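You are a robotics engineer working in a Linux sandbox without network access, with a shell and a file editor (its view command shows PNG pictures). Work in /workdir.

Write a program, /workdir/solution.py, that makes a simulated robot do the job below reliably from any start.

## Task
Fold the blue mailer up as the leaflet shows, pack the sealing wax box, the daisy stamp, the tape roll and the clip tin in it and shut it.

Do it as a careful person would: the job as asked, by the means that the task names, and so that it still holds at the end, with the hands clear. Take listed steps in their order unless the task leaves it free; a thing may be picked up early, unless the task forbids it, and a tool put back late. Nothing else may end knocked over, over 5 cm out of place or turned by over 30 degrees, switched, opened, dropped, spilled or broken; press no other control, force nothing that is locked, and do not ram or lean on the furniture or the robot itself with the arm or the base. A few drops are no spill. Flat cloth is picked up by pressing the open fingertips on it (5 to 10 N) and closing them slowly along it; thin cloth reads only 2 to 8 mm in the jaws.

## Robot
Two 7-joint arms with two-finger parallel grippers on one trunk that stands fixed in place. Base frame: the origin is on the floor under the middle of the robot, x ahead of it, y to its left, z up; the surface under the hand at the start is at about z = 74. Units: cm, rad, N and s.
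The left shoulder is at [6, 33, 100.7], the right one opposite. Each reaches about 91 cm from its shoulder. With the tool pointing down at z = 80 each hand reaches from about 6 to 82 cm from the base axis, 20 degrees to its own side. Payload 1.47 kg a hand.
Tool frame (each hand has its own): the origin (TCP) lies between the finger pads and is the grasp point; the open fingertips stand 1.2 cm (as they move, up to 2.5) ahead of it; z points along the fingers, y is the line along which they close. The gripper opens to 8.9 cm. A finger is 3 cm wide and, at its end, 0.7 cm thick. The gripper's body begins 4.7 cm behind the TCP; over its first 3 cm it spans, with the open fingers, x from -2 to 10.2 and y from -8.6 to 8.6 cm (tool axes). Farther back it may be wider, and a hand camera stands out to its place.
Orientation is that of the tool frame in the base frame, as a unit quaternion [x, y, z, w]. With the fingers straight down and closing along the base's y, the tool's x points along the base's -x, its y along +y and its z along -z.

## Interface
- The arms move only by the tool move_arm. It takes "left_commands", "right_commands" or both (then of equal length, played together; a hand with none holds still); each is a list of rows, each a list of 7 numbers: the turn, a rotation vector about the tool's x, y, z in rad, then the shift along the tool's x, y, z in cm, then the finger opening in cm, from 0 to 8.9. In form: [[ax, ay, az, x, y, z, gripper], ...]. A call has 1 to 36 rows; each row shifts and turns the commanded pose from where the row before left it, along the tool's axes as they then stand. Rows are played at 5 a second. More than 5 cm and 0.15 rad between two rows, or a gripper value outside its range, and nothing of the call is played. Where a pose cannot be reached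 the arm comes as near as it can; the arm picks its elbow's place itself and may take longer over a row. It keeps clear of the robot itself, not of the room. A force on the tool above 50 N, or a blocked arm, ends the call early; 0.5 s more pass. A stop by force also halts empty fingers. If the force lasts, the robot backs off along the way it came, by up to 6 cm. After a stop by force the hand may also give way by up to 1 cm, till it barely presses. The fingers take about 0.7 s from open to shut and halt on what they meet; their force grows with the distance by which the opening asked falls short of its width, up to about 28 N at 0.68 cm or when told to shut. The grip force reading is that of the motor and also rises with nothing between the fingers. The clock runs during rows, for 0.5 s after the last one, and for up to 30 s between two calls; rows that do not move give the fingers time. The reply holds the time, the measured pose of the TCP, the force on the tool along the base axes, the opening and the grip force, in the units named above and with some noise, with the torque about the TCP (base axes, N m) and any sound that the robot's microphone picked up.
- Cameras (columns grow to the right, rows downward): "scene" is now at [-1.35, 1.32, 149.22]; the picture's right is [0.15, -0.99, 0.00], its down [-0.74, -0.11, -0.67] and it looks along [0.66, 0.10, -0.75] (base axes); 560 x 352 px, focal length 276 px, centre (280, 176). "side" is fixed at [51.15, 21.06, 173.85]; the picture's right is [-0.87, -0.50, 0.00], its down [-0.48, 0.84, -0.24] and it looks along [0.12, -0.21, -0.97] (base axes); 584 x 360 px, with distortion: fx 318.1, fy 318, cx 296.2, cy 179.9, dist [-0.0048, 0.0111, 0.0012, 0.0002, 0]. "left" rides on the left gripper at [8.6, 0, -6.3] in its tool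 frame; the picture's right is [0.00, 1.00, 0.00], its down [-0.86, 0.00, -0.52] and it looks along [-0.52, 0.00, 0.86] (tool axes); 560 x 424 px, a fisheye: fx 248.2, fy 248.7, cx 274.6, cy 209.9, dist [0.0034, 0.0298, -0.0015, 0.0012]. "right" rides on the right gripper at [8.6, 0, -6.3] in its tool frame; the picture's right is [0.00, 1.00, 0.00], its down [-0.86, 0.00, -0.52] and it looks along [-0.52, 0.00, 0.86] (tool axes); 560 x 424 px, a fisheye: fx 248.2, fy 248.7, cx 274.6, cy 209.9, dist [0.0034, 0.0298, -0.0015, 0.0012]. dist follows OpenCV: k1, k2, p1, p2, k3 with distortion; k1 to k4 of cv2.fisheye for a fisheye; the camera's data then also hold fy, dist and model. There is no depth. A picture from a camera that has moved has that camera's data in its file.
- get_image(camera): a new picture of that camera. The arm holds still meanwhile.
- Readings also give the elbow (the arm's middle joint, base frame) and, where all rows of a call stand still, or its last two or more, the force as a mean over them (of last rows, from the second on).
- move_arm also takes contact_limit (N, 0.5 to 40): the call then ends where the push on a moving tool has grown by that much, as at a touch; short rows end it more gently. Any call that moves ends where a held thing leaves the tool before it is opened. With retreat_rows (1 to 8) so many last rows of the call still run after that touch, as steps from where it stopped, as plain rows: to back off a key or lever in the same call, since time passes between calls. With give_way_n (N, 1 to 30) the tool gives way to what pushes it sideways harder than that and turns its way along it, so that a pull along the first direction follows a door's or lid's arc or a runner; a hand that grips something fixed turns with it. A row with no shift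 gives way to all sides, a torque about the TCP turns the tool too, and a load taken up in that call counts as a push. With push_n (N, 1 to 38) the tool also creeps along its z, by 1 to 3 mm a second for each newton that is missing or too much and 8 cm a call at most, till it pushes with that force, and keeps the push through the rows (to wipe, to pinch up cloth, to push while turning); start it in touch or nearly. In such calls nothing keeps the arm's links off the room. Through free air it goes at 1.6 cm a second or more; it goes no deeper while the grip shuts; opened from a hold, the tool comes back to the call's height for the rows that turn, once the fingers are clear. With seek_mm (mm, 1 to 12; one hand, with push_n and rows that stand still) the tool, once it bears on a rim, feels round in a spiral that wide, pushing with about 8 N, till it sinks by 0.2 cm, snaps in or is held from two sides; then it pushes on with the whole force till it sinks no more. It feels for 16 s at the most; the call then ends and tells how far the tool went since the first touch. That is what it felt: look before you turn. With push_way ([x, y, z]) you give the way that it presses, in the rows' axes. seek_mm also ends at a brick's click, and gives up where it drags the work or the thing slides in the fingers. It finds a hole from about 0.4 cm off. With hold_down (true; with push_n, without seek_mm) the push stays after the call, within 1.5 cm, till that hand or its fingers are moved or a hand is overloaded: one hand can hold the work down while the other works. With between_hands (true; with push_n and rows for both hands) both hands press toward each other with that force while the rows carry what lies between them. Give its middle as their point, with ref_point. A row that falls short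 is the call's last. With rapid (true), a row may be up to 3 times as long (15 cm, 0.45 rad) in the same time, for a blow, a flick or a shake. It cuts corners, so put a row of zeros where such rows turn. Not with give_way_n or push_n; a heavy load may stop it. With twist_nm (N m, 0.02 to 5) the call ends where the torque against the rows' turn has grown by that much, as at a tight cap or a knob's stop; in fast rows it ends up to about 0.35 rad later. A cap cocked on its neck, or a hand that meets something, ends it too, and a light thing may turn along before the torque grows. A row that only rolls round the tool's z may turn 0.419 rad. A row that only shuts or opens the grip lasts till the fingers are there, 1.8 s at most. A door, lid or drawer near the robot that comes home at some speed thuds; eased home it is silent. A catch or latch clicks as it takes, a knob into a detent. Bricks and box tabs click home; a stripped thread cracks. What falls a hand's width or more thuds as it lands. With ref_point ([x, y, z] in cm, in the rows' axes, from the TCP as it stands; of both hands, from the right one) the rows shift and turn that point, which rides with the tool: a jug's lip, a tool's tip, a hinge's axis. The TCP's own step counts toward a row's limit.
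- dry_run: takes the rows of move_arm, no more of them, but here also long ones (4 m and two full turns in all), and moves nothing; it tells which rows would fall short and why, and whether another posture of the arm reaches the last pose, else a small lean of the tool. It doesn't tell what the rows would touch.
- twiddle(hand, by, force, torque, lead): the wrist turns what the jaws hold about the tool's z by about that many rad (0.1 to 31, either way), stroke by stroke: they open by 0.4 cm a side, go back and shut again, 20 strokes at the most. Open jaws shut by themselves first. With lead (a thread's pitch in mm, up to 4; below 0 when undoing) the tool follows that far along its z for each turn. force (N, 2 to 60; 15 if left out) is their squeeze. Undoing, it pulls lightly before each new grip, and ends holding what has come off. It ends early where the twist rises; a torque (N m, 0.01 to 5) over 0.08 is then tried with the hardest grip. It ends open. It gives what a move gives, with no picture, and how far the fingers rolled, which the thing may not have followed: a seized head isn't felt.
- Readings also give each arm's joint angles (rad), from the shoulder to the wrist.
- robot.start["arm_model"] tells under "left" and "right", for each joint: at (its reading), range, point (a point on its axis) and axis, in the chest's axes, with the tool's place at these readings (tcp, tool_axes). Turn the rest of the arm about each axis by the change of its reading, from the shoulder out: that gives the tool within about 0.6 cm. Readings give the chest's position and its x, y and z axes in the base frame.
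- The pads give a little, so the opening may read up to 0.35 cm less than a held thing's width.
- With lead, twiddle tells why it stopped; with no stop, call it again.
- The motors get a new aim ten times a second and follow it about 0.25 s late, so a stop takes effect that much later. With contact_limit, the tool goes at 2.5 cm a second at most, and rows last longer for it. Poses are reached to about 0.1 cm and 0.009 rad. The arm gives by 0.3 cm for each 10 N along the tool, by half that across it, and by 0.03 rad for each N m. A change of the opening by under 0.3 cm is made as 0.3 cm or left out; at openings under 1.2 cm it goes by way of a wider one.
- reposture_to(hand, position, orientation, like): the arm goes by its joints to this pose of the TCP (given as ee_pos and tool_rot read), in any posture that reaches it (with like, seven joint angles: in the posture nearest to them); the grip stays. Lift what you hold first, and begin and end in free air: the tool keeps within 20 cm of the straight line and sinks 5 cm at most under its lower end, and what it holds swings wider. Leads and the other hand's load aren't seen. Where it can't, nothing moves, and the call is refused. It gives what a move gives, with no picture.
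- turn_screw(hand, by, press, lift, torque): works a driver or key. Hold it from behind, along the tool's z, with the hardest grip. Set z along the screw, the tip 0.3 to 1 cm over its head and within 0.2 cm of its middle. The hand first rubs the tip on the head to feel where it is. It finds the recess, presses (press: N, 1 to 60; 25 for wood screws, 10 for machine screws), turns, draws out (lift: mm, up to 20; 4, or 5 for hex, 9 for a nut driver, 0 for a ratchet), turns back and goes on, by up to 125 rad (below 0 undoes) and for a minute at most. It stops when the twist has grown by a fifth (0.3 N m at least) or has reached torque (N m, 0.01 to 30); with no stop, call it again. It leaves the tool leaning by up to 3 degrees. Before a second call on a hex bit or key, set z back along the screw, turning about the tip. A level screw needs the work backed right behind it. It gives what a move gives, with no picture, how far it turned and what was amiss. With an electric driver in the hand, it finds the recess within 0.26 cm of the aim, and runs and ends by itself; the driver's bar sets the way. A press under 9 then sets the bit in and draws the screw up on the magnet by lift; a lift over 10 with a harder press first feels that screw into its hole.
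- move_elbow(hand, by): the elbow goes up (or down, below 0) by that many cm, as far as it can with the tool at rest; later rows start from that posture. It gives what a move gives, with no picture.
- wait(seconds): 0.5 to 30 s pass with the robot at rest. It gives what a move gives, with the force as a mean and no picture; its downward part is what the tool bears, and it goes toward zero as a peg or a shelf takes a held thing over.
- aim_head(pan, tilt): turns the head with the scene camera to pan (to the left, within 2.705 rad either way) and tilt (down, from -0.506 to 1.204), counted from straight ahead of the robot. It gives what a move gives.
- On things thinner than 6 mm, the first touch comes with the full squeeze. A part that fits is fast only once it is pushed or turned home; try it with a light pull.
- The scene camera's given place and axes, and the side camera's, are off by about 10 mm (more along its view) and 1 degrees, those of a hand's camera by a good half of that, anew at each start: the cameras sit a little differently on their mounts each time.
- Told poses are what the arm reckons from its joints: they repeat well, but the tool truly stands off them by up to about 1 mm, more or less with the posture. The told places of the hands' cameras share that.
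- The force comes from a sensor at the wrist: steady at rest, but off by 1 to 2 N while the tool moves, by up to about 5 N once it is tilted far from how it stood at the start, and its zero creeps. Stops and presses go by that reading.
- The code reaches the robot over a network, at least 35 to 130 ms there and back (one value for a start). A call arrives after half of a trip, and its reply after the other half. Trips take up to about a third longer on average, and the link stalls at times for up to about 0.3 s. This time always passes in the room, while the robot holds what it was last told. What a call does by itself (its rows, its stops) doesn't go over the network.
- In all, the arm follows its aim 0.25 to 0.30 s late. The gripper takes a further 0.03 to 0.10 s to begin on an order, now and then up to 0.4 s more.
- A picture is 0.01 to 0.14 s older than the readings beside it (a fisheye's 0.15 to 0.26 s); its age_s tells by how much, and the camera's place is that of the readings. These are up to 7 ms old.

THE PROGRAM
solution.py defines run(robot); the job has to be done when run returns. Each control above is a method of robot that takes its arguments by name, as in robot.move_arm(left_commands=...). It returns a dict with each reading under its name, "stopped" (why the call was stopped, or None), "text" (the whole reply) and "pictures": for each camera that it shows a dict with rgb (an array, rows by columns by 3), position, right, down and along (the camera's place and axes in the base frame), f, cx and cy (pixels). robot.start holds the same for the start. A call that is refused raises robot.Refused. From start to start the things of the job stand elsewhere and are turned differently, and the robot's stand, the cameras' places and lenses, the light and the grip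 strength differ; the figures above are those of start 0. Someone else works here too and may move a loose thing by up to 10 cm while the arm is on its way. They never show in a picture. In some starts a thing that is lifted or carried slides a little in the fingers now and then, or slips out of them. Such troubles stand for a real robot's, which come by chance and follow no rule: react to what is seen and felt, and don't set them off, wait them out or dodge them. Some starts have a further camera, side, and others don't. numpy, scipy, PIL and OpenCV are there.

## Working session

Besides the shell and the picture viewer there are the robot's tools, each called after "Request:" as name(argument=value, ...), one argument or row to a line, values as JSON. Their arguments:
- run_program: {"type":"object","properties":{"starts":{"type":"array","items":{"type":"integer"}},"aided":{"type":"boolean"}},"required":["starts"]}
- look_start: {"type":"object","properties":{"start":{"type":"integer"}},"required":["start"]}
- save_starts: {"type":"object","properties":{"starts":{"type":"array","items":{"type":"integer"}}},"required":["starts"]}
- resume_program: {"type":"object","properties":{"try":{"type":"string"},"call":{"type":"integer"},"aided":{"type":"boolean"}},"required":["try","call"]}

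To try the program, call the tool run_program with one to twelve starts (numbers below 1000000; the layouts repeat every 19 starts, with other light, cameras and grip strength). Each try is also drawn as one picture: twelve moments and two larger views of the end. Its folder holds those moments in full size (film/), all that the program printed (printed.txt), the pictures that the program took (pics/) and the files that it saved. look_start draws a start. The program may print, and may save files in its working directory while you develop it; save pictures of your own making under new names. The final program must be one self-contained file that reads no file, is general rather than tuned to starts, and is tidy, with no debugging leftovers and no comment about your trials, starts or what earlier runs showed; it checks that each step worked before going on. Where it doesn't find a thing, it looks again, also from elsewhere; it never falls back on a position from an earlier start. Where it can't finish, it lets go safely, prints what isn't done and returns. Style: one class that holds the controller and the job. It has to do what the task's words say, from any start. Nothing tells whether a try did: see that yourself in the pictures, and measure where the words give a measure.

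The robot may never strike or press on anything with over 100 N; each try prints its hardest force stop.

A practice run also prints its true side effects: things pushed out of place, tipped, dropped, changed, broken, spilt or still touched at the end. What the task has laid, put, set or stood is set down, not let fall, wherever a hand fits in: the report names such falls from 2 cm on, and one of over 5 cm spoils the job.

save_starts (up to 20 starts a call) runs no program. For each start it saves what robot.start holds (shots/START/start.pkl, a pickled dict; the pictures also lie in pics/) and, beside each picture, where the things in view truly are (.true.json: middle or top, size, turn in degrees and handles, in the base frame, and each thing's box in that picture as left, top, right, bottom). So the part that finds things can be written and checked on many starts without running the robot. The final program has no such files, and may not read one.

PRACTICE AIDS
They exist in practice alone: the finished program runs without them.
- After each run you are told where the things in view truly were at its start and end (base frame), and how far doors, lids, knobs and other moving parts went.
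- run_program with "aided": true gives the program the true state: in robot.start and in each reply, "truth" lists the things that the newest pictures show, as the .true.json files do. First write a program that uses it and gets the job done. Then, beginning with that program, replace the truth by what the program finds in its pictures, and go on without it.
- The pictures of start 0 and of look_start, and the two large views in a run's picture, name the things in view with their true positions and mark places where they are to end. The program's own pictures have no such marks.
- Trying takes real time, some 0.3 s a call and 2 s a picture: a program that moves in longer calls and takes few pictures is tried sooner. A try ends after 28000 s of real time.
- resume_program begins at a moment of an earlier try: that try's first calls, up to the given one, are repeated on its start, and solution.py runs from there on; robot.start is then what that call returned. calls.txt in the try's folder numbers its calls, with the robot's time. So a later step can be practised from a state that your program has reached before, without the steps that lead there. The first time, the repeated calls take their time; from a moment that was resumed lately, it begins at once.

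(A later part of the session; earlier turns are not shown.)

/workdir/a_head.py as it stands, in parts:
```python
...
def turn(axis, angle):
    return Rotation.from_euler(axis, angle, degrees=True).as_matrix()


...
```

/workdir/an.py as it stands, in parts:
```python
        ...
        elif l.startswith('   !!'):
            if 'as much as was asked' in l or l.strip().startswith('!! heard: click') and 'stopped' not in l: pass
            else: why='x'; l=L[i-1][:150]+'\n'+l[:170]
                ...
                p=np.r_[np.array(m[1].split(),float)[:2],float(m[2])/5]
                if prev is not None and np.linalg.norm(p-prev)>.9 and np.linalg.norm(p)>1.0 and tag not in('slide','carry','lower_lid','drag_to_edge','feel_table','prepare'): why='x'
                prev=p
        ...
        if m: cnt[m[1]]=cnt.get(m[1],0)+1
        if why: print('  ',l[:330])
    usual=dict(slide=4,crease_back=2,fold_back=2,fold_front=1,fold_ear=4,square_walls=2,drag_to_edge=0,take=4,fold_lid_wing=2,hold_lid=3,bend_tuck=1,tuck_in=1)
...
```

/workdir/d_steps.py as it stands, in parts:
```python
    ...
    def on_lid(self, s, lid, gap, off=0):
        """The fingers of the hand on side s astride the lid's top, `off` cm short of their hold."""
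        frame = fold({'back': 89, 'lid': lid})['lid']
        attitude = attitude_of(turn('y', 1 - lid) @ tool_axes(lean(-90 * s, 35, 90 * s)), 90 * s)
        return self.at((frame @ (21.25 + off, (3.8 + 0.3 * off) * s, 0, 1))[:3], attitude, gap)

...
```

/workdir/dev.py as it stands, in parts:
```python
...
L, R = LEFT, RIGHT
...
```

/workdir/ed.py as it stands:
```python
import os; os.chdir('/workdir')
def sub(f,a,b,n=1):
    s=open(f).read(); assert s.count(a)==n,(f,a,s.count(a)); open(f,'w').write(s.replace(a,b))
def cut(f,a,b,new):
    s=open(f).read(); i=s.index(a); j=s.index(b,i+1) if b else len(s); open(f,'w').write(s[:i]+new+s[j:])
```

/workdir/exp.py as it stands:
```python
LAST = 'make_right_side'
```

Request:
resume_program(
  try="056_start47",
  call=87,
  aided=true,
)

```text
start 47: the program ran to its end; ended at 314 s after 63 calls; force stops 1, the hardest at 50 N; side effects: mailer right side is still touched; mailer right inner is still touched; picture: runs/057_start47/film.png
truly, at the start (base frame, cm): blue mailer middle [61.1, 18.6, 74.1], turned -93.0 degrees; sealing wax box middle [70.1, -20.5, 75.4], turned -77.0 degrees; blue mailer inside top [61.5, 18.6, 74.2], turned -93.0 degrees; daisy stamp middle [59.4, -12.8, 75.5], turned -170.0 degrees; tape roll middle [67.0, -10.4, 75.4], turned -163.0 degrees; clip tin middle [62.6, -23.3, 75.4], turned -148.0 degrees; blue mailer front wall middle [52.7, 19.1, 74.1], turned to 0.0 degrees (shut 90.0, open 0.0); gift tray middle [65.0, -17.3, 74.6], turned -163.0 degrees; blue mailer right front ear middle [52.2, 7.8, 74.1], turned to -0.0 degrees (shut 90.0, open 0.0); blue mailer left front ear middle [53.5, 30.4, 74.1], turned to -0.0 degrees (shut 90.0, open 0.0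); blue mailer right inner wall middle [60.0, 0.6, 74.1], turned to 0.0 degrees (shut 90.0, open 0.0); blue mailer right outer wall middle [60.4, 6.7, 74.1], turned to -0.0 degrees (shut 90.0, open 0.0); blue mailer left outer wall middle [61.8, 30.6, 74.1], turned to -0.0 degrees (shut 90.0, open 0.0); blue mailer right wall top middle [60.2, 3.6, 74.1], turned to 0.0 degrees (shut 90.0, open 0.0); blue mailer left wall top middle [62.0, 33.6, 74.1], turned to 0.0 degrees (shut 90.0, open 0.0); blue mailer left inner wall middle [62.2, 36.7, 74.1], turned to 0.0 degrees (shut 90.0, open 0.0)
truly, at the end (base frame, cm): blue mailer middle [52.1, 20.6, 74.1], turned -96.0 degrees; sealing wax box middle [70.1, -20.5, 75.4], turned -77.0 degrees; blue mailer inside top [52.5, 20.5, 74.2], turned -96.0 degrees; daisy stamp middle [59.4, -12.8, 75.5], turned -170.0 degrees; tape roll middle [67.0, -10.4, 75.4], turned -163.0 degrees; clip tin middle [62.6, -23.3, 75.4], turned -148.0 degrees; blue mailer right wall top middle [51.2, 11.7, 79.8], turned to 88.0 degrees (shut 90.0, open 0.0); blue mailer right front ear middle [48.2, 12.1, 76.7], turned to 89.5 degrees (shut 90.0, open 0.0); blue mailer right inner wall middle [51.2, 12.0, 77.0], turned to 92.5 degrees (shut 90.0, open 0.0); blue mailer right outer wall middle [51.2, 11.5, 77.0], turned to 89.6 degrees (shut 90.0, open 0.0); blue mailer right back ear middle [54.4, 11.4, 76.9], turned to 89.5 degrees (shut 90.0, open 0.0); blue mailer front wall middle [46.6, 21.1, 76.9], turned to 91.2 degrees (shut 90.0, open 0.0); blue mailer right lid wing middle [57.5, 9.6, 85.4], turned to 1.3 degrees (shut 90.0, open 0.0); blue mailer back wall middle [57.8, 20.0, 77.0], turned to 87.9 degrees (shut 90.0, open 0.0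); blue mailer lid middle [58.5, 19.9, 85.2], turned to -4.5 degrees (shut 90.0, open 0.0); blue mailer tuck flap middle [59.4, 19.8, 93.2], turned to 1.4 degrees (shut 90.0, open 0.0)
truly, parts that move: blue mailer front wall turns from 90 (shut) to 0 (open) degrees: 0 at the start, 0 to 159.5 on the way, 91.2 at the end; blue mailer right front ear turns from 90 (shut) to 0 (open) degrees: -0 at the start, -66 to 163.1 on the way, 89.5 at the end; blue mailer left front ear turns from 90 (shut) to 0 (open) degrees: -0 at the start, -66 to -0 on the way, -34.9 at the end; blue mailer right inner wall turns from 90 (shut) to 0 (open) degrees: 0 at the start, 0 to 106.4 on the way, 92.5 at the end; blue mailer right outer wall turns from 90 (shut) to 0 (open) degrees: -0 at the start, -0 to 90.5 on the way, 89.6 at the end; blue mailer left outer wall turns from 90 (shut) to 0 (open) degrees: -0 at the start, -0 to 0.6 on the way, 0.4 at the end; blue mailer right wall top turns from 90 (shut) to 0 (open) degrees: 0 at the start, 0 to 102.9 on the way, 88 at the end; blue mailer left wall top turns from 90 (shut) to 0 (open) degrees: 0 at the start, 0 to 0.2 on the way, 0.1 at the end
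The mailer is folded, packed and shut.
```

```bash
cd /workdir; cut -c1-230 runs/057_start47/log.txt | grep -v "ready\|fold_ear"
```

```text
== make_front after call 87
#89 make_front: L[2.7 3.8 1.2] F[-0.1 0.5 0.2] | [0.1 -0.1 0.0] y1 t0 back 81, Lback ear -24
#90 pin_floor: L[2.7 3.8 0.6] F[-0.9 -0.2 15.1] | [0.1 -0.0 0.0] y1 t0 lid -16
#92 fold_front: R[-2.9 -4.6 1.2] F[-6.0 -4.6 13.9] | [0.3 -0.0 0.0] y1 t0 front 155, Rfront ear -40, Lfront ear -40
#93 wait:  | [0.3 -0.0 0.0] y1 t0 Rfront ear -66, front 160, Lfront ear -66
#94 fold_front: R[-12.3 -9.5 11.0] F[-0.3 1.3 -0.5] | [0.3 -0.0 0.0] y1 t0 front 93, Lfront ear -35, Rfront ear -35
#98 locate [51.6 20.5 -7.3] err [-0.0 0.0 -0.3] [0.96] front:95/93 t=211
#99 make_front: L[1.9 3.7 1.2] F[0.2 0.1 0.1] | [-0.4 -0.2 0.0] y0 t0 
#100 pin_floor: L[0.0 3.2 0.6] F[1.1 -0.4 15.0] | [-0.4 -0.2 0.0] y0 t0 
#103 locate [51.2 20.5 -7.2] err [0.0 0.1 -0.2] [0.98]  t=216
== make_right_ears after call 103
#106 wait:  | [-0.0 -0.1 0.0] y0 t0 
#111 locate [51.2 20.5 -7.1] err [0.0 0.1 -0.1] [0.97] Rback ear:89/89 t=234
#114 wait:  | [0.2 0.0 0.0] y2 t0 
#119 locate [51.4 20.6 -6.0] err [0.0 0.1 -1.0] [0.97] Rfront ear:88/93 t=251
== make_square after call 119
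#121 square_walls: R[17.5 -4.8 17.7] F[-0.4 0.1 -1.6] | [0.0 -0.1 0.0] y1 t0 
#122 square_walls: R[6.9 -4.8 18.7] F[0.4 -1.0 -1.4] | [0.0 -0.1 0.0] y1 t0 back 89, tuck flap 4, lid 4
#123 square_walls: R[17.4 -4.8 27.2] F[-0.6 -0.1 -1.5] | [0.0 -0.1 0.0] y1 t0 lid -4
#126 square_walls: R[-8.1 -4.5 3.3] F[-0.1 1.2 -0.5] | [0.0 -0.1 0.0] y1 t0 
#127 square_walls: R[-6.9 -4.6 3.5] F[-0.4 1.2 -0.6] | [0.0 -0.1 0.0] y1 t0 front 92
#128 square_walls: R[-12.4 -9.7 11.0] F[-0.2 1.1 -1.4] | [0.0 -0.1 0.0] y1 t0 
#132 locate [51.4 20.5 -5.8] err [-0.0 0.0 -0.8] [0.93] back:85/89 lid:2/-4 front:95/92 t=274
== make_right_side after call 132
#134 raise_right_side: R[-8.3 -13.2 -3.0] F[-0.0 1.3 -0.2] | [0.0 0.0 0.0] y1 t0 
#135 raise_right_side: R[-5.7 -13.2 -3.0] F[-0.4 1.6 -0.3] | [0.0 0.0 0.0] y1 t0 
#136 raise_right_side: R[-5.1 -9.8 3.1] F[-0.2 -1.1 -1.2] | [0.2 0.0 0.0] y3 t0 Router 89
#137 raise_right_side: R[-1.8 -9.6 9.3] F[-0.7 -0.4 -1.9] | [0.2 0.0 0.0] y2 t0 Rinner 2, Rwall top 3
#138 roll_over: R[-0.3 -8.1 2.2] F[0.3 2.2 0.7] g2.69 | [0.2 0.0 0.0] y2 t0 Rwall top 103, Rinner 51, Router 90, Rback ear 92
#139 roll_over: R[-0.1 -8.8 3.0] F[0.6 1.6 1.3] g1.32 | [0.1 -0.1 0.0] y2 t0 Rwall top 84, Rinner 85, Rfront ear 90, Rback ear 90
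   !! stopped in row 4 (left hand): the force on the tool passed its limit at 50 N (the readings are from after the stop); the commanded pose is now the measured one []
#140 roll_over: L[0.3 3.3 0.7] F[-0.1 0.4 1.3] R[-0.2 -8.7 2.9] F[-0.1 0.8 -0.5] g1.32 | [0.1 -0.1 0.0] y2 t0 
   !! stopped in row 9 (right hand): the held thing left the tool; the commanded pose is now the measured one []
#141 roll_over: L[0.3 3.3 0.6] F[-0.8 1.2 17.8] R[-0.3 -8.7 3.0] F[-0.1 0.5 -1.4] g1.29 | [0.1 -0.1 0.0] y2 t0 
#142 roll_over: R[2.5 -8.8 3.1] F[-2.8 0.5 2.8] g0.81 | [0.2 -0.1 0.0] y3 t0 Rwall top 72, Rinner 106
#143 roll_over: R[2.7 -8.8 2.5] F[-4.4 -4.0 14.6] g0.81 | [0.2 -0.1 0.0] y3 t0 Rinner 93, Rwall top 88
   !! heard: click, click []
#144 roll_over: R[2.6 -8.8 2.9] F[-0.3 2.0 -0.6] g1.23 | [0.2 -0.1 0.0] y3 t0 
#145 grip_side: R[-0.3 -9.0 2.7] F[-3.0 -4.2 3.0] g0.73 | [0.2 -0.1 0.0] y3 t0 
#146 make_right_side: L[-4.1 2.7 18.6] F[0.1 0.4 0.2] | [0.7 0.2 0.0] y-0 t0 tuck flap 1
#150 locate [52.3 20.7 -5.4] err [0.2 0.1 0.6] [0.92] lid:-6/-4 t=314
END {'right lid wing': 1.3, 'left lid wing': 0.0, 'lid': -4.5, 'tuck': 1.4} 313.9
```

```bash
cd /workdir && sed -n 1,3p runs/057_start47/calls.txt | cut -c1-300; grep -E "^ *(138|139|140|141|142)\b" runs/057_start47/calls.txt | cut -c1-400; grep -B1 "passed its limit" runs/05[3-6]*/log.txt | cut -c1-260; ls runs/057_start47/film
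```

```text
1 1.4 s move_arm
2 2.6 s aim_head
3 3.6 s wait
138 292.7 s move_arm
139 294.1 s move_arm
140 296.9 s move_arm
141 299.1 s move_arm
142 301.7 s move_arm
runs/054_start6/log.txt-#81 fold_front: R[-3.4 -4.5 2.1] F[-1.1 -0.2 1.9] | [0.7 -0.1 0.0] y2 t0 front 138, Rfront ear -2, Lfront ear -2
runs/054_start6/log.txt:   !! stopped in row 27 (left hand): the force on the tool passed its limit at 50 N (the readings are from after the stop); the commanded pose is now the measured one []
--
runs/056_start37/log.txt-#92 fold_front: R[-2.9 -4.8 1.8] F[-0.8 -0.4 3.4] | [0.4 -0.0 0.1] y1 t0 front 148, Rfront ear -27, Lfront ear -27
runs/056_start37/log.txt:   !! stopped in row 32 (left hand): the force on the tool passed its limit at 50 N (the readings are from after the stop); the commanded pose is now the measured one []
--
runs/056_start47/log.txt-#92 fold_front: R[-3.3 -4.4 2.0] F[-1.1 1.9 2.0] | [0.4 0.0 0.0] y2 t0 front 142, Rfront ear -9, Lfront ear -9
runs/056_start47/log.txt:   !! stopped in row 30 (left hand): the force on the tool passed its limit at 50 N (the readings are from after the stop); the commanded pose is now the measured one []
--
runs/056_start54/log.txt-#81 fold_front: R[-3.0 -4.5 1.7] F[-0.9 0.3 4.1] | [0.6 0.0 0.1] y1 t0 front 147, Rfront ear -25, Lfront ear -25
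runs/056_start54/log.txt:   !! stopped in row 32 (left hand): the force on the tool passed its limit at 50 N (the readings are from after the stop); the commanded pose is now the measured one []
00_0s.png
01_22s.png
02_45s.png
03_65s.png
04_96s.png
05_118s.png
06_154s.png
07_182s.png
08_216s.png
09_248s.png
10_289s.png
11_314s.png
```

```bash
cd /workdir && for r in 34 37; do grep -B4 -A9 -m1 "REFUSED" runs/056_start$r/log.txt | cut -c1-250 | uniq; done; grep -h "hold_lid ready" runs/056_*/log.txt | cut -c1-150 | head -40
```

```text
#297 locate [58.1 16.4 6.3] err [0.1 0.1 0.3] [0.97]  t=558
#302 locate [58.1 16.4 5.9] err [0.1 0.1 -0.1] [0.95]  t=564
gifts [('seali', '[1.1 -4.1 1.2]', -7, 0), ('daisy', '[-2.2 -0.5 1.3]', 0, 0), ('tape ', '[-1.7 4.2 1.2]', -68, 0), ('clip ', '[2.3 2.2 1.2]', -95, 0)]
== fold_lid_wings after call 303
REFUSED reposture_to it found no way there; nothing moved
STOP hen, self.on_lid(s, lid, 0, 10)]) |     ~~~~~~~~~~^^^^^^^^^^^^^^^^^^^^^^^^^^^^^^^^^^^^^^^^^^^^^^^^^^^^^^^^^^^^^^^^^^^^^^^^^^^^^^^^^^^^^^^^^^^^^^^^^^ |   File "solution.py", line 316, in ready |     self.reposture(hand, path[0], self.postures(han
#303 STOP: L[-4.0 19.9 30.4] F[0.5 -0.1 0.5] g2.44 R[-8.0 -19.3 30.9] F[-0.5 -0.2 -0.3] g6.03 | [-0.1 -0.1 0.1] y0 t0 
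#306 locate [55.4 18.5 6.3] err [0.1 0.1 0.3] [0.95]  t=558
#311 locate [55.4 18.5 5.7] err [0.1 0.1 -0.3] [0.92]  t=565
gifts [('seali', '[1.1 -4.2 1.2]', 173, 0), ('daisy', '[-1.7 -0.4 1.3]', 0, 0), ('tape ', '[-1.8 4.2 1.2]', 72, 0), ('clip ', '[2.5 2.3 1.2]', 92, 0)]
== fold_lid_wings after call 312
REFUSED reposture_to it found no way there; nothing moved
STOP hen, self.on_lid(s, lid, 0, 10)]) |     ~~~~~~~~~~^^^^^^^^^^^^^^^^^^^^^^^^^^^^^^^^^^^^^^^^^^^^^^^^^^^^^^^^^^^^^^^^^^^^^^^^^^^^^^^^^^^^^^^^^^^^^^^^^^ |   File "solution.py", line 316, in ready |     self.reposture(hand, path[0], self.postures(han
#312 STOP: L[-1.4 19.5 30.4] F[-0.4 -0.6 0.0] g2.52 R[-5.3 -19.6 30.9] F[0.1 -0.1 0.3] g5.96 | [-0.1 -0.1 0.1] y0 t0 
#294 hold_lid ready r [0.4 0.8 -0.1 0.9 0.7 1.4 1.9] off 0.0 cost [0.0 0.0 0.1 0.0 0.0 0.0 0.0 0.1 0.1] 
#307 hold_lid ready l [-0.1 0.5 0.1 1.3 0.6 1.6 1.5] off 0.0 cost [0.0 0.0 0.0 0.0 0.0 0.0 0.0 0.1 0.1] 
#320 hold_lid ready l [-0.2 0.5 0.1 1.2 0.5 1.6 1.5] off 0.0 cost [0.0 0.1 0.0 0.0 0.0 0.0 0.0 0.1 0.1] 
#301 hold_lid ready r [0.4 0.9 0.0 0.7 0.6 1.5 1.9] off 0.1 cost [0.0 0.0 0.9 0.0 0.0 0.0 0.0 0.2 0.2] 
#314 hold_lid ready l [-0.1 0.5 0.1 1.3 0.6 1.5 1.6] off 0.0 cost [0.0 0.0 0.0 0.0 0.0 0.0 0.0 0.1 0.1] 
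#327 hold_lid ready l [-0.2 0.5 0.1 1.3 0.6 1.5 1.6] off 0.0 cost [0.0 0.1 0.0 0.0 0.0 0.0 0.0 0.1 0.1] 
#293 hold_lid ready r [0.4 0.6 -0.1 1.2 0.7 1.4 1.8] off 0.0 cost [0.0 0.0 0.0 0.0 0.0 0.0 0.0 0.1 0.1] 
#306 hold_lid ready l [-0.0 0.5 0.1 1.3 0.6 1.5 1.6] off 0.0 cost [0.0 0.0 0.0 0.0 0.0 0.0 0.0 0.1 0.1] 
#319 hold_lid ready l [-0.1 0.5 0.3 1.3 0.5 1.4 1.7] off 0.0 cost [0.0 0.6 0.0 0.0 0.0 0.0 0.0 0.1 0.1] 
#295 hold_lid ready r [0.4 0.9 -0.1 0.7 0.7 1.4 2.0] off 0.1 cost [0.0 0.0 0.8 0.0 0.0 0.0 0.0 0.2 0.2] 
#308 hold_lid ready l [-0.2 0.6 0.1 1.1 0.5 1.6 1.5] off 0.0 cost [0.0 0.0 0.0 0.0 0.0 0.0 0.0 0.2 0.1] 
#321 hold_lid ready l [-0.1 0.6 0.1 1.1 0.6 1.6 1.5] off 0.0 cost [0.0 0.0 0.0 0.0 0.0 0.0 0.0 0.2 0.2] 
#298 hold_lid ready r [0.5 0.7 -0.2 1.0 0.7 1.4 1.9] off 0.0 cost [0.0 0.0 0.0 0.0 0.0 0.0 0.0 0.1 0.1] 
#311 hold_lid ready l [-0.1 0.5 0.1 1.3 0.6 1.6 1.5] off 0.0 cost [0.0 0.0 0.0 0.0 0.0 0.0 0.0 0.1 0.1] 
#324 hold_lid ready l [-0.2 0.5 0.1 1.3 0.5 1.6 1.5] off 0.1 cost [0.0 0.0 0.0 0.0 0.0 0.0 0.0 0.1 0.1] 
#281 hold_lid ready r [0.4 0.7 -0.2 1.1 0.7 1.4 1.8] off 0.0 cost [0.0 0.0 0.0 0.0 0.0 0.0 0.0 0.1 0.1] 
#294 hold_lid ready l [-0.0 0.5 0.1 1.2 0.6 1.5 1.6] off 0.0 cost [0.0 0.0 0.0 0.0 0.0 0.0 0.0 0.1 0.1] 
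#307 hold_lid ready l [-0.2 0.6 0.4 1.2 0.4 1.5 1.7] off 0.0 cost [0.0 0.2 0.0 0.0 0.0 0.0 0.0 0.2 0.2] 
#296 hold_lid ready r [0.5 0.7 -0.1 1.0 0.7 1.4 1.9] off 0.0 cost [0.0 0.0 0.0 0.0 0.0 0.0 0.0 0.1 0.1] 
#309 hold_lid ready l [-0.1 0.5 0.1 1.3 0.6 1.6 1.5] off 0.0 cost [0.0 0.0 0.0 0.0 0.0 0.0 0.0 0.1 0.1] 
#322 hold_lid ready l [-0.2 0.6 0.1 1.2 0.5 1.6 1.5] off 0.0 cost [0.0 0.1 0.0 0.0 0.0 0.0 0.0 0.1 0.1] 
#295 hold_lid ready r [0.4 0.9 -0.1 0.8 0.7 1.4 2.0] off 0.0 cost [0.0 0.0 0.6 0.0 0.0 0.0 0.0 0.2 0.2] 
#308 hold_lid ready l [-0.2 0.6 0.2 1.1 0.5 1.6 1.5] off 0.0 cost [0.0 0.0 0.0 0.0 0.0 0.0 0.0 0.2 0.2] 
#321 hold_lid ready l [-0.1 0.7 0.1 1.0 0.5 1.6 1.5] off 0.0 cost [0.0 0.0 0.0 0.0 0.0 0.0 0.0 0.2 0.2] 
#282 hold_lid ready r [0.5 0.7 -0.2 0.9 0.8 1.4 1.9] off 0.0 cost [0.0 0.0 0.0 0.0 0.0 0.0 0.0 0.1 0.1] 
#295 hold_lid ready l [-0.1 0.6 0.1 1.2 0.5 1.6 1.5] off 0.0 cost [0.0 0.0 0.0 0.0 0.0 0.0 0.0 0.1 0.1] 
#308 hold_lid ready l [-0.2 0.6 0.2 1.2 0.5 1.6 1.5] off 0.0 cost [0.0 0.0 0.0 0.0 0.0 0.0 0.0 0.1 0.1] 
#302 hold_lid ready r [0.5 0.7 -0.1 1.0 0.7 1.4 1.9] off 0.0 cost [0.0 0.0 0.0 0.0 0.0 0.0 0.0 0.1 0.1] 
#315 hold_lid ready l [-0.1 0.5 0.1 1.3 0.6 1.6 1.5] off 0.0 cost [0.0 0.0 0.0 0.0 0.0 0.0 0.0 0.1 0.1] 
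#328 hold_lid ready l [-0.2 0.5 0.1 1.3 0.5 1.6 1.5] off 0.0 cost [0.0 0.1 0.0 0.0 0.0 0.0 0.0 0.1 0.1] 
```

```bash
cd /workdir; for r in 054_start14 056_start30 056_start34; do echo == $r; grep -E "spot .* \((22, 26|4, 4)\)| locate " runs/$r/log.txt | sed -E 's/err .*\] \(/(/' | cut -c1-110 | awk '/locate/{n++; if(n>4) next} {print}' | head -22; done
```

```text
== 054_start14
#36 spot tape  (22, 26) ([64.8, -2.4, 75.4], -100.0, 0)
#36 spot daisy (22, 26) ([63.4, -10.3, 75.5], -107.0, 0)
#36 spot clip  (22, 26) ([74.3, -12.2, 75.4], -85.0, 0)
#36 spot seali (22, 26) ([75.1, -4.2, 75.4], -14.0, 0)
#41 locate [63.1 30.3 -11.4] err [-0.0 0.0 -0.4] [0.99]  t=72
#52 locate [49.4 30.6 -7.7] err [-0.0 -0.0 0.3] [0.99]  t=96
#63 locate [51.3 30.4 -7.9] err [-0.0 0.0 0.1] [1.]  t=119
#87 locate [51.7 30.0 -7.1] err [-0.0 0.0 -0.1] [0.98] back:79/78 t=187
#202 spot seali (22, 26) ([75.1, -4.2, 75.4], -14.0, 0)
#206 spot seali (4, 4) ([75.1, -4.2, 75.4], -14.0, 0)
#223 spot daisy (22, 26) ([63.4, -10.3, 75.5], -107.0, 0)
#227 spot daisy (4, 4) NONE [0] ([70.6, -7.7, 75.5], -112.0, 0)
#231 spot daisy (22, 26) ([70.6, -7.7, 75.5], -112.0, 0)
#235 spot daisy (4, 4) ([70.6, -7.7, 75.5], -112.0, 0)
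#253 spot tape  (22, 26) ([64.7, -2.3, 75.4], -103.0, 0)
#257 spot tape  (4, 4) ([64.7, -2.3, 75.4], -103.0, 0)
#274 spot clip  (22, 26) ([74.3, -12.2, 75.4], -85.0, 0)
#278 spot clip  (4, 4) ([74.3, -12.2, 75.4], -85.0, 0)
== 056_start30
#36 spot tape  (22, 26) ([68.0, -12.7, 75.4], 179.0, 0)
#36 spot clip  (22, 26) ([59.8, -23.6, 75.4], -166.0, 0)
#36 spot seali (22, 26) ([67.8, -23.2, 75.4], -95.0, 0)
#36 spot daisy (22, 26) ([60.0, -12.6, 75.5], 172.0, 0)
#41 locate [59.6 23.1 1.4] err [0.0 0.0 0.4] [1.]  t=79
#52 locate [50.2 19.0 -7.2] err [0.1 0.1 -0.2] [1.]  t=104
#63 locate [51.3 19.6 -8.2] err [0.1 0.1 -0.2] [1.]  t=127
#87 locate [51.5 19.2 -7.1] err [0.1 0.0 -0.1] [0.96] back:82/82 t=192
#198 spot seali (22, 26) ([67.8, -23.2, 75.4], -95.0, 0)
#202 spot seali (4, 4) ([67.8, -23.2, 75.4], -95.0, 0)
#220 spot daisy (22, 26) ([60.0, -12.6, 75.5], 172.0, 0)
#224 spot daisy (4, 4) ([60.0, -12.6, 75.5], 172.0, 0)
#242 spot tape  (22, 26) ([68.0, -12.7, 75.4], 179.0, 0)
#246 spot tape  (4, 4) NONE [] ([62.3, -11.8, 75.4], 176.0, 0)
#250 spot tape  (22, 26) ([62.3, -11.8, 75.4], 176.0, 0)
#254 spot tape  (4, 4) ([62.3, -11.8, 75.4], 176.0, 0)
#272 spot clip  (22, 26) ([59.8, -23.6, 75.4], -166.0, 0)
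#276 spot clip  (4, 4) ([59.8, -23.6, 75.4], -166.0, 0)
== 056_start34
#36 spot clip  (22, 26) ([75.3, -16.3, 75.4], -95.0, 0)
#36 spot tape  (22, 26) ([67.7, -5.0, 75.4], -110.0, 0)
#36 spot seali (22, 26) ([77.6, -8.6, 75.4], -24.0, 0)
#36 spot daisy (22, 26) ([64.9, -12.5, 75.5], -117.0, 0)
#41 locate [62.0 28.8 10.4] err [-0.1 0.1 0.4] [0.99]  t=77
#52 locate [56.6 26.5 -5.1] err [-0.1 0.0 -0.1] [0.99]  t=100
#63 locate [56.4 26.9 -7.4] err [-0.1 0.1 -0.4] [0.98]  t=121
#87 locate [56.5 26.7 -6.6] err [-0.1 0.1 0.4] [0.97] back:89/88 t=185
#204 spot seali (22, 26) ([77.6, -8.6, 75.4], -24.0, 0)
#208 spot seali (4, 4) ([77.6, -8.6, 75.4], -24.0, 0)
#226 spot daisy (22, 26) ([64.9, -12.5, 75.5], -117.0, 0)
#230 spot daisy (4, 4) ([64.8, -9.5, 75.5], -117.0, 0)
#234 spot daisy (22, 26) ([64.8, -9.5, 75.5], -117.0, 0)
#238 spot daisy (4, 4) ([64.8, -9.5, 75.5], -117.0, 0)
#256 spot tape  (22, 26) ([67.7, -5.0, 75.4], -110.0, 0)
#260 spot tape  (4, 4) ([67.7, -5.0, 75.4], -110.0, 0)
#278 spot clip  (22, 26) ([75.3, -16.3, 75.4], -95.0, 0)
#282 spot clip  (4, 4) ([75.3, -16.3, 75.4], -95.0, 0)
```

```bash
cd /workdir && cat > tmp/e3.py <<'EOF'
from ed import *
sub('d_steps.py',"turn('y', 1 - lid) @ tool_axes","turn('y', min(1 - lid, 10 - off)) @ tool_axes")
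sub('an.py',"if 'as much as was asked' in l or","if 'as much as was asked' in l or ('held thing left' in l and 'pack' not in L[i-1] and 'set_down' not in L[i-1]) or")
sub('an.py',"tag not in('slide',","tag not in('crease_back','slide',")
sub('an.py',"if F>22","if F>24")
sub('an.py',"print('  ',l[:330])","print('  ',l[:250].replace(' (the readings are from after the stop); the commanded pose is now the measured one',''))")
EOF
PYTHONPATH=. python3 tmp/e3.py && echo "LAST = 'shut'" > exp.py && ./mk && S='[(47.8,12),(47.8,30),(52.8,29)]' python3 dry.py
```

```text
cost: miss room ease wall inner low other | in out
The mailer is folded, packed and shut.
The mailer is folded, packed and shut.
The mailer is folded, packed and shut.
(47.8, 12) #93 fold_ear ready r [0.1 0.7 0.2 1.5 0.8 1.1 0.1] off 0.0 cost [0.0 0.0 0.0 0.0 0.0 0.0 0.0 1.3 0.4]
(47.8, 12) #101 fold_ear ready r [0.8 -0.1 0.0 2.5 0.2 0.2 0.8] off 0.0 cost [0.0 0.0 1.1 0.0 0.0 0.0 0.0 0.2 0.2]
(47.8, 12) #122 ready_for_side ready r [-0.7 -0.6 1.7 2.6 0.2 0.2 1.0] off 0.0 cost [0.1 1.5 1.2 0.0 0.5 0.0 0.0 0.7 0.6]
(47.8, 12) #162 ready_for_side ready l [0.1 0.2 -0.2 2.4 1.3 0.8 -1.3] off 0.0 cost [0.0 0.0 0.8 0.0 0.0 0.0 0.4 0.4 0.5]
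(47.8, 12) #187 take ready r [-0.5 0.5 0.6 1.7 -0.3 1.3 -0.1] off 0.0 cost [0.0 1.5 0.0 0.0 0.0 0.0 0.0 0.1 0.4]
(47.8, 12) #210 take ready r [-0.3 0.8 0.5 1.2 -0.4 1.5 -0.1] off 0.0 cost [0.0 1.5 0.0 0.0 0.0 0.0 0.0 0.1 0.4]
(47.8, 12) #233 take ready r [-0.7 0.4 1.1 2.0 -0.7 1.0 -1.6] off 0.0 cost [0.0 1.5 0.1 0.0 0.0 0.0 0.0 0.1 0.6]
(47.8, 12) #255 take ready r [-0.7 0.8 1.2 1.7 -0.9 1.0 -2.4] off 0.0 cost [1.1 1.5 0.0 0.0 0.0 0.0 0.0 0.1 7.7]
(47.8, 30) #62 fold_back ready l [0.3 0.1 -0.1 2.2 0.0 0.6 -1.5] off 0.0 cost [0.0 1.0 1.3 0.0 0.0 0.0 0.0 0.3 0.5]
(47.8, 30) #122 ready_for_side ready r [2.1 0.9 -1.1 2.0 0.3 0.6 1.2] off 0.0 cost [0.0 0.0 0.0 0.0 0.9 0.0 0.2 0.4 0.1]
(47.8, 30) #162 ready_for_side ready l [-0.9 0.3 0.4 2.2 0.9 0.9 -1.3] off 0.0 cost [0.0 0.0 0.9 0.0 0.0 0.0 0.3 0.3 0.3]
(47.8, 30) #231 take ready r [-0.2 0.6 0.9 1.8 -0.7 0.9 -2.1] off 0.0 cost [0.0 0.9 0.3 0.0 0.1 0.0 0.0 0.1 0.5]
(47.8, 30) #253 take ready r [0.1 0.7 0.5 1.4 -0.5 1.0 -2.4] off 0.0 cost [0.0 1.2 1.0 0.0 0.1 0.0 0.0 0.2 0.6]
(52.8, 29) #62 fold_back ready l [0.2 0.3 -0.1 2.0 0.0 0.6 -1.5] off 0.0 cost [0.0 0.5 0.7 0.0 0.0 0.0 0.0 0.3 0.5]
(52.8, 29) #63 fold_back ready r [-0.2 0.5 0.5 1.8 1.2 0.9 -0.5] off 0.0 cost [0.0 0.0 0.4 0.0 0.0 0.0 0.8 0.4 0.4]
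(52.8, 29) #187 take ready r [0.4 0.5 -0.1 1.5 0.1 1.3 -0.0] off 0.0 cost [0.0 1.1 0.3 0.0 0.0 0.0 0.0 0.1 0.4]
(52.8, 29) #231 take ready r [-0.2 0.5 0.8 1.8 -0.6 0.9 -2.2] off 0.0 cost [0.0 0.7 0.8 0.0 0.1 0.0 0.0 0.2 0.6]
(52.8, 29) #253 take ready r [-0.0 0.6 0.7 1.7 -0.9 0.7 -2.1] off 0.0 cost [0.0 1.3 0.7 0.0 0.1 0.0 0.0 0.2 0.5]
```

Request:
run_program(
  starts=[21,22,23,29,31,36,34,37,33,38,73,66],
  aided=true,
)

```text
start 21: the program ran to its end; ended at 717 s after 368 calls; force stops 0; side effects: none; picture: runs/058_start21/film.png
truly, at the start (base frame, cm): blue mailer middle [61.6, 19.2, 74.1], turned -74.0 degrees; sealing wax box middle [58.6, -16.4, 75.4], turned 164.0 degrees; blue mailer inside top [62.0, 19.3, 74.2], turned -74.0 degrees; daisy stamp middle [70.6, -10.8, 75.5], turned 71.0 degrees; tape roll middle [68.9, -18.7, 75.4], turned 78.0 degrees; clip tin middle [59.9, -8.5, 75.4], turned 93.0 degrees; blue mailer left front ear middle [50.5, 27.7, 74.1], turned to -0.0 degrees (shut 90.0, open 0.0); blue mailer front wall middle [53.5, 16.9, 74.1], turned to 0.0 degrees (shut 90.0, open 0.0); blue mailer left outer wall middle [58.3, 30.7, 74.1], turned to -0.0 degrees (shut 90.0, open 0.0); blue mailer left wall top middle [57.4, 33.6, 74.1], turned to 0.0 degrees (shut 90.0, open 0.0); blue mailer left inner wall middle [56.5, 36.5, 74.1], turned to 0.0 degrees (shut 90.0, open 0.0); blue mailer right front ear middle [56.8, 6.0, 74.1], turned to -0.0 degrees (shut 90.0, open 0.0); blue mailer left back ear middle [66.4, 32.4, 74.1], turned to 0.0 degrees (shut 90.0, open 0.0); blue mailer right outer wall middle [64.9, 7.7, 74.1], turned to -0.0 degrees (shut 90.0, open 0.0); blue mailer back wall middle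 [69.7, 21.6, 74.1], turned to -0.0 degrees (shut 90.0, open 0.0); blue mailer right wall top middle [65.8, 4.8, 74.1], turned to 0.0 degrees (shut 90.0, open 0.0)
truly, at the end (base frame, cm): blue mailer middle [57.1, 14.9, 74.1], turned -89.0 degrees; sealing wax box middle [57.8, 10.4, 75.2], turned -179.0 degrees; blue mailer inside top [57.5, 14.9, 74.2], turned -89.0 degrees; daisy stamp middle [55.2, 14.4, 75.3], turned 0.0 degrees; tape roll middle [55.4, 19.0, 75.2], turned 75.0 degrees; clip tin middle [59.4, 17.2, 75.2], turned 93.0 degrees; blue mailer left wall top middle [57.0, 23.8, 79.8], turned to 88.0 degrees (shut 90.0, open 0.0); blue mailer right wall top middle [57.2, 6.0, 79.8], turned to 89.2 degrees (shut 90.0, open 0.0); blue mailer left lid wing middle [56.9, 23.0, 77.5], turned to 94.8 degrees (shut 90.0, open 0.0); blue mailer left front ear middle [53.8, 23.7, 76.8], turned to 89.5 degrees (shut 90.0, open 0.0); blue mailer right front ear middle [54.0, 6.0, 76.8], turned to 89.5 degrees (shut 90.0, open 0.0); blue mailer right lid wing middle [57.1, 6.8, 77.5], turned to 92.8 degrees (shut 90.0, open 0.0); blue mailer left outer wall middle [57.0, 24.0, 77.0], turned to 89.5 degrees (shut 90.0, open 0.0); blue mailer right outer wall middle [57.2, 5.8, 77.0], turned to 89.6 degrees (shut 90.0, open 0.0); blue mailer left inner wall middle [57.0, 23.5, 77.0], turned to 91.3 degrees (shut 90.0, open 0.0); blue mailer right inner wall middle [57.2, 6.3, 77.0], turned to 90.9 degrees (shut 90.0, open 0.0)
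truly, parts that move: blue mailer left front ear turns from 90 (shut) to 0 (open) degrees: -0 at the start, -68.7 to 164 on the way, 89.5 at the end; blue mailer front wall turns from 90 (shut) to 0 (open) degrees: 0 at the start, 0 to 160.3 on the way, 89.4 at the end; blue mailer left outer wall turns from 90 (shut) to 0 (open) degrees: -0 at the start, -0 to 90.4 on the way, 89.5 at the end; blue mailer left wall top turns from 90 (shut) to 0 (open) degrees: 0 at the start, 0 to 102.4 on the way, 88 at the end; blue mailer left inner wall turns from 90 (shut) to 0 (open) degrees: 0 at the start, -0.1 to 97 on the way, 91.3 at the end; blue mailer right front ear turns from 90 (shut) to 0 (open) degrees: -0 at the start, -68.7 to 162.8 on the way, 89.5 at the end; blue mailer left back ear turns from 90 (shut) to 0 (open) degrees: 0 at the start, -27.6 to 157.4 on the way, 89.5 at the end; blue mailer right outer wall turns from 90 (shut) to 0 (open) degrees: -0 at the start, -0 to 90.4 on the way, 89.6 at the end
The mailer is folded, packed and shut.

start 22: the program ran to its end; ended at 695 s after 359 calls; force stops 0; side effects: none; picture: runs/058_start22/film.png
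truly, at the start (base frame, cm): blue mailer middle [63.6, 20.4, 74.1], turned -81.0 degrees; sealing wax box middle [72.8, -9.3, 75.4], turned -4.0 degrees; blue mailer inside top [64.0, 20.5, 74.2], turned -81.0 degrees; daisy stamp middle [62.4, -17.4, 75.5], turned -97.0 degrees; tape roll middle [62.3, -9.4, 75.4], turned -90.0 degrees; clip tin middle [73.4, -17.3, 75.4], turned -75.0 degrees; blue mailer left front ear middle [53.6, 30.3, 74.1], turned to -0.0 degrees (shut 90.0, open 0.0); blue mailer front wall middle [55.2, 19.1, 74.1], turned to 0.0 degrees (shut 90.0, open 0.0); blue mailer left outer wall middle [61.7, 32.2, 74.1], turned to -0.0 degrees (shut 90.0, open 0.0); blue mailer left wall top middle [61.3, 35.3, 74.1], turned to 0.0 degrees (shut 90.0, open 0.0); blue mailer left inner wall middle [60.8, 38.3, 74.1], turned to 0.0 degrees (shut 90.0, open 0.0); blue mailer right front ear middle [57.1, 8.0, 74.1], turned to -0.0 degrees (shut 90.0, open 0.0); gift tray middle [68.4, -13.4, 74.6], turned -90.0 degrees; blue mailer left back ear middle [70.0, 32.8, 74.1], turned to 0.0 degrees (shut 90.0, open 0.0); blue mailer right outer wall middle [65.4, 8.6, 74.1], turned to -0.0 degrees (shut 90.0, open 0.0); blue mailer back wall middle [71.9, 21.7, 74.1], turned to -0.0 degrees (shut 90.0, open 0.0)
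truly, at the end (base frame, cm): blue mailer middle [57.1, 14.9, 74.1], turned -90.0 degrees; sealing wax box middle [57.7, 10.4, 75.2], turned 0.0 degrees; blue mailer inside top [57.5, 14.9, 74.2], turned -90.0 degrees; daisy stamp middle [55.4, 14.4, 75.3], turned 1.0 degrees; tape roll middle [55.3, 19.1, 75.2], turned -90.0 degrees; clip tin middle [59.9, 17.1, 75.2], turned -75.0 degrees; blue mailer left wall top middle [57.1, 23.8, 79.8], turned to 89.3 degrees (shut 90.0, open 0.0); blue mailer right wall top middle [57.1, 6.0, 79.8], turned to 89.8 degrees (shut 90.0, open 0.0); blue mailer left front ear middle [53.9, 23.8, 76.8], turned to 89.5 degrees (shut 90.0, open 0.0); blue mailer left lid wing middle [57.0, 23.0, 77.5], turned to 93.7 degrees (shut 90.0, open 0.0); blue mailer left outer wall middle [57.1, 24.0, 77.0], turned to 89.5 degrees (shut 90.0, open 0.0); blue mailer right front ear middle [53.9, 6.0, 76.8], turned to 89.5 degrees (shut 90.0, open 0.0); blue mailer right lid wing middle [57.0, 6.9, 77.5], turned to 95.6 degrees (shut 90.0, open 0.0); blue mailer right outer wall middle [57.1, 5.8, 77.0], turned to 89.6 degrees (shut 90.0, open 0.0); blue mailer left inner wall middle [57.1, 23.5, 77.0], turned to 90.0 degrees (shut 90.0, open 0.0); blue mailer right inner wall middle [57.1, 6.3, 77.0], turned to 90.3 degrees (shut 90.0, open 0.0)
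truly, parts that move: blue mailer left front ear turns from 90 (shut) to 0 (open) degrees: -0 at the start, -62.2 to 165.8 on the way, 89.5 at the end; blue mailer front wall turns from 90 (shut) to 0 (open) degrees: 0 at the start, 0 to 158.4 on the way, 89.4 at the end; blue mailer left outer wall turns from 90 (shut) to 0 (open) degrees: -0 at the start, -0 to 90.2 on the way, 89.5 at the end; blue mailer left wall top turns from 90 (shut) to 0 (open) degrees: 0 at the start, 0 to 100.4 on the way, 89.3 at the end; blue mailer left inner wall turns from 90 (shut) to 0 (open) degrees: 0 at the start, -0.1 to 98.4 on the way, 90 at the end; blue mailer right front ear turns from 90 (shut) to 0 (open) degrees: -0 at the start, -62.2 to 163.9 on the way, 89.5 at the end; blue mailer left back ear turns from 90 (shut) to 0 (open) degrees: 0 at the start, -25.6 to 159.8 on the way, 89.5 at the end; blue mailer right outer wall turns from 90 (shut) to 0 (open) degrees: -0 at the start, -0 to 90.4 on the way, 89.6 at the end
The mailer is folded, packed and shut.

start 23: the program ran to its end; ended at 713 s after 373 calls; force stops 0; side effects: none; picture: runs/058_start23/film.png
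truly, at the start (base frame, cm): blue mailer middle [61.0, 26.5, 74.1], turned -57.0 degrees; sealing wax box middle [68.3, -19.7, 75.4], turned -92.0 degrees; blue mailer inside top [61.3, 26.7, 74.2], turned -57.0 degrees; daisy stamp middle [59.9, -9.5, 75.5], turned 175.0 degrees; tape roll middle [67.9, -9.2, 75.4], turned -178.0 degrees; clip tin middle [60.3, -20.5, 75.4], turned -163.0 degrees; blue mailer left front ear middle [47.9, 31.5, 74.1], turned to -0.0 degrees (shut 90.0, open 0.0); gift tray middle [64.1, -15.3, 74.6], turned -178.0 degrees; blue mailer front wall middle [53.9, 21.9, 74.1], turned to 0.0 degrees (shut 90.0, open 0.0); blue mailer left outer wall middle [54.5, 36.5, 74.1], turned to -0.0 degrees (shut 90.0, open 0.0); blue mailer left wall top middle [52.9, 39.1, 74.1], turned to 0.0 degrees (shut 90.0, open 0.0); blue mailer right front ear middle [60.0, 12.5, 74.1], turned to -0.0 degrees (shut 90.0, open 0.0); blue mailer left inner wall middle [51.2, 41.7, 74.1], turned to 0.0 degrees (shut 90.0, open 0.0); blue mailer right outer wall middle [67.4, 16.4, 74.1], turned to -0.0 degrees (shut 90.0, open 0.0); blue mailer left back ear middle [61.9, 40.4, 74.1], turned to 0.0 degrees (shut 90.0, open 0.0); blue mailer back wall middle [68.1, 31.0, 74.1], turned to -0.0 degrees (shut 90.0, open 0.0)
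truly, at the end (base frame, cm): blue mailer middle [56.8, 15.0, 74.1], turned -90.0 degrees; sealing wax box middle [57.7, 10.5, 75.2], turned 1.0 degrees; blue mailer inside top [57.2, 15.0, 74.2], turned -90.0 degrees; daisy stamp middle [55.1, 14.4, 75.3], turned 179.0 degrees; tape roll middle [55.6, 19.2, 75.2], turned 180.0 degrees; clip tin middle [59.4, 17.3, 75.2], turned -162.0 degrees; blue mailer left wall top middle [56.7, 23.9, 79.8], turned to 88.2 degrees (shut 90.0, open 0.0); blue mailer right wall top middle [56.9, 6.2, 79.8], turned to 93.9 degrees (shut 90.0, open 0.0); blue mailer left lid wing middle [56.7, 23.1, 77.5], turned to 94.7 degrees (shut 90.0, open 0.0); blue mailer left front ear middle [53.6, 23.9, 76.8], turned to 89.5 degrees (shut 90.0, open 0.0); blue mailer right front ear middle [53.7, 6.2, 76.8], turned to 89.5 degrees (shut 90.0, open 0.0); blue mailer right lid wing middle [56.8, 7.0, 77.5], turned to 95.3 degrees (shut 90.0, open 0.0); blue mailer left outer wall middle [56.7, 24.1, 77.0], turned to 89.6 degrees (shut 90.0, open 0.0); blue mailer right outer wall middle [56.9, 5.9, 77.0], turned to 89.6 degrees (shut 90.0, open 0.0); blue mailer left inner wall middle [56.7, 23.7, 77.0], turned to 91.8 degrees (shut 90.0, open 0.0); blue mailer right inner wall middle [56.9, 6.4, 77.0], turned to 86.2 degrees (shut 90.0, open 0.0)
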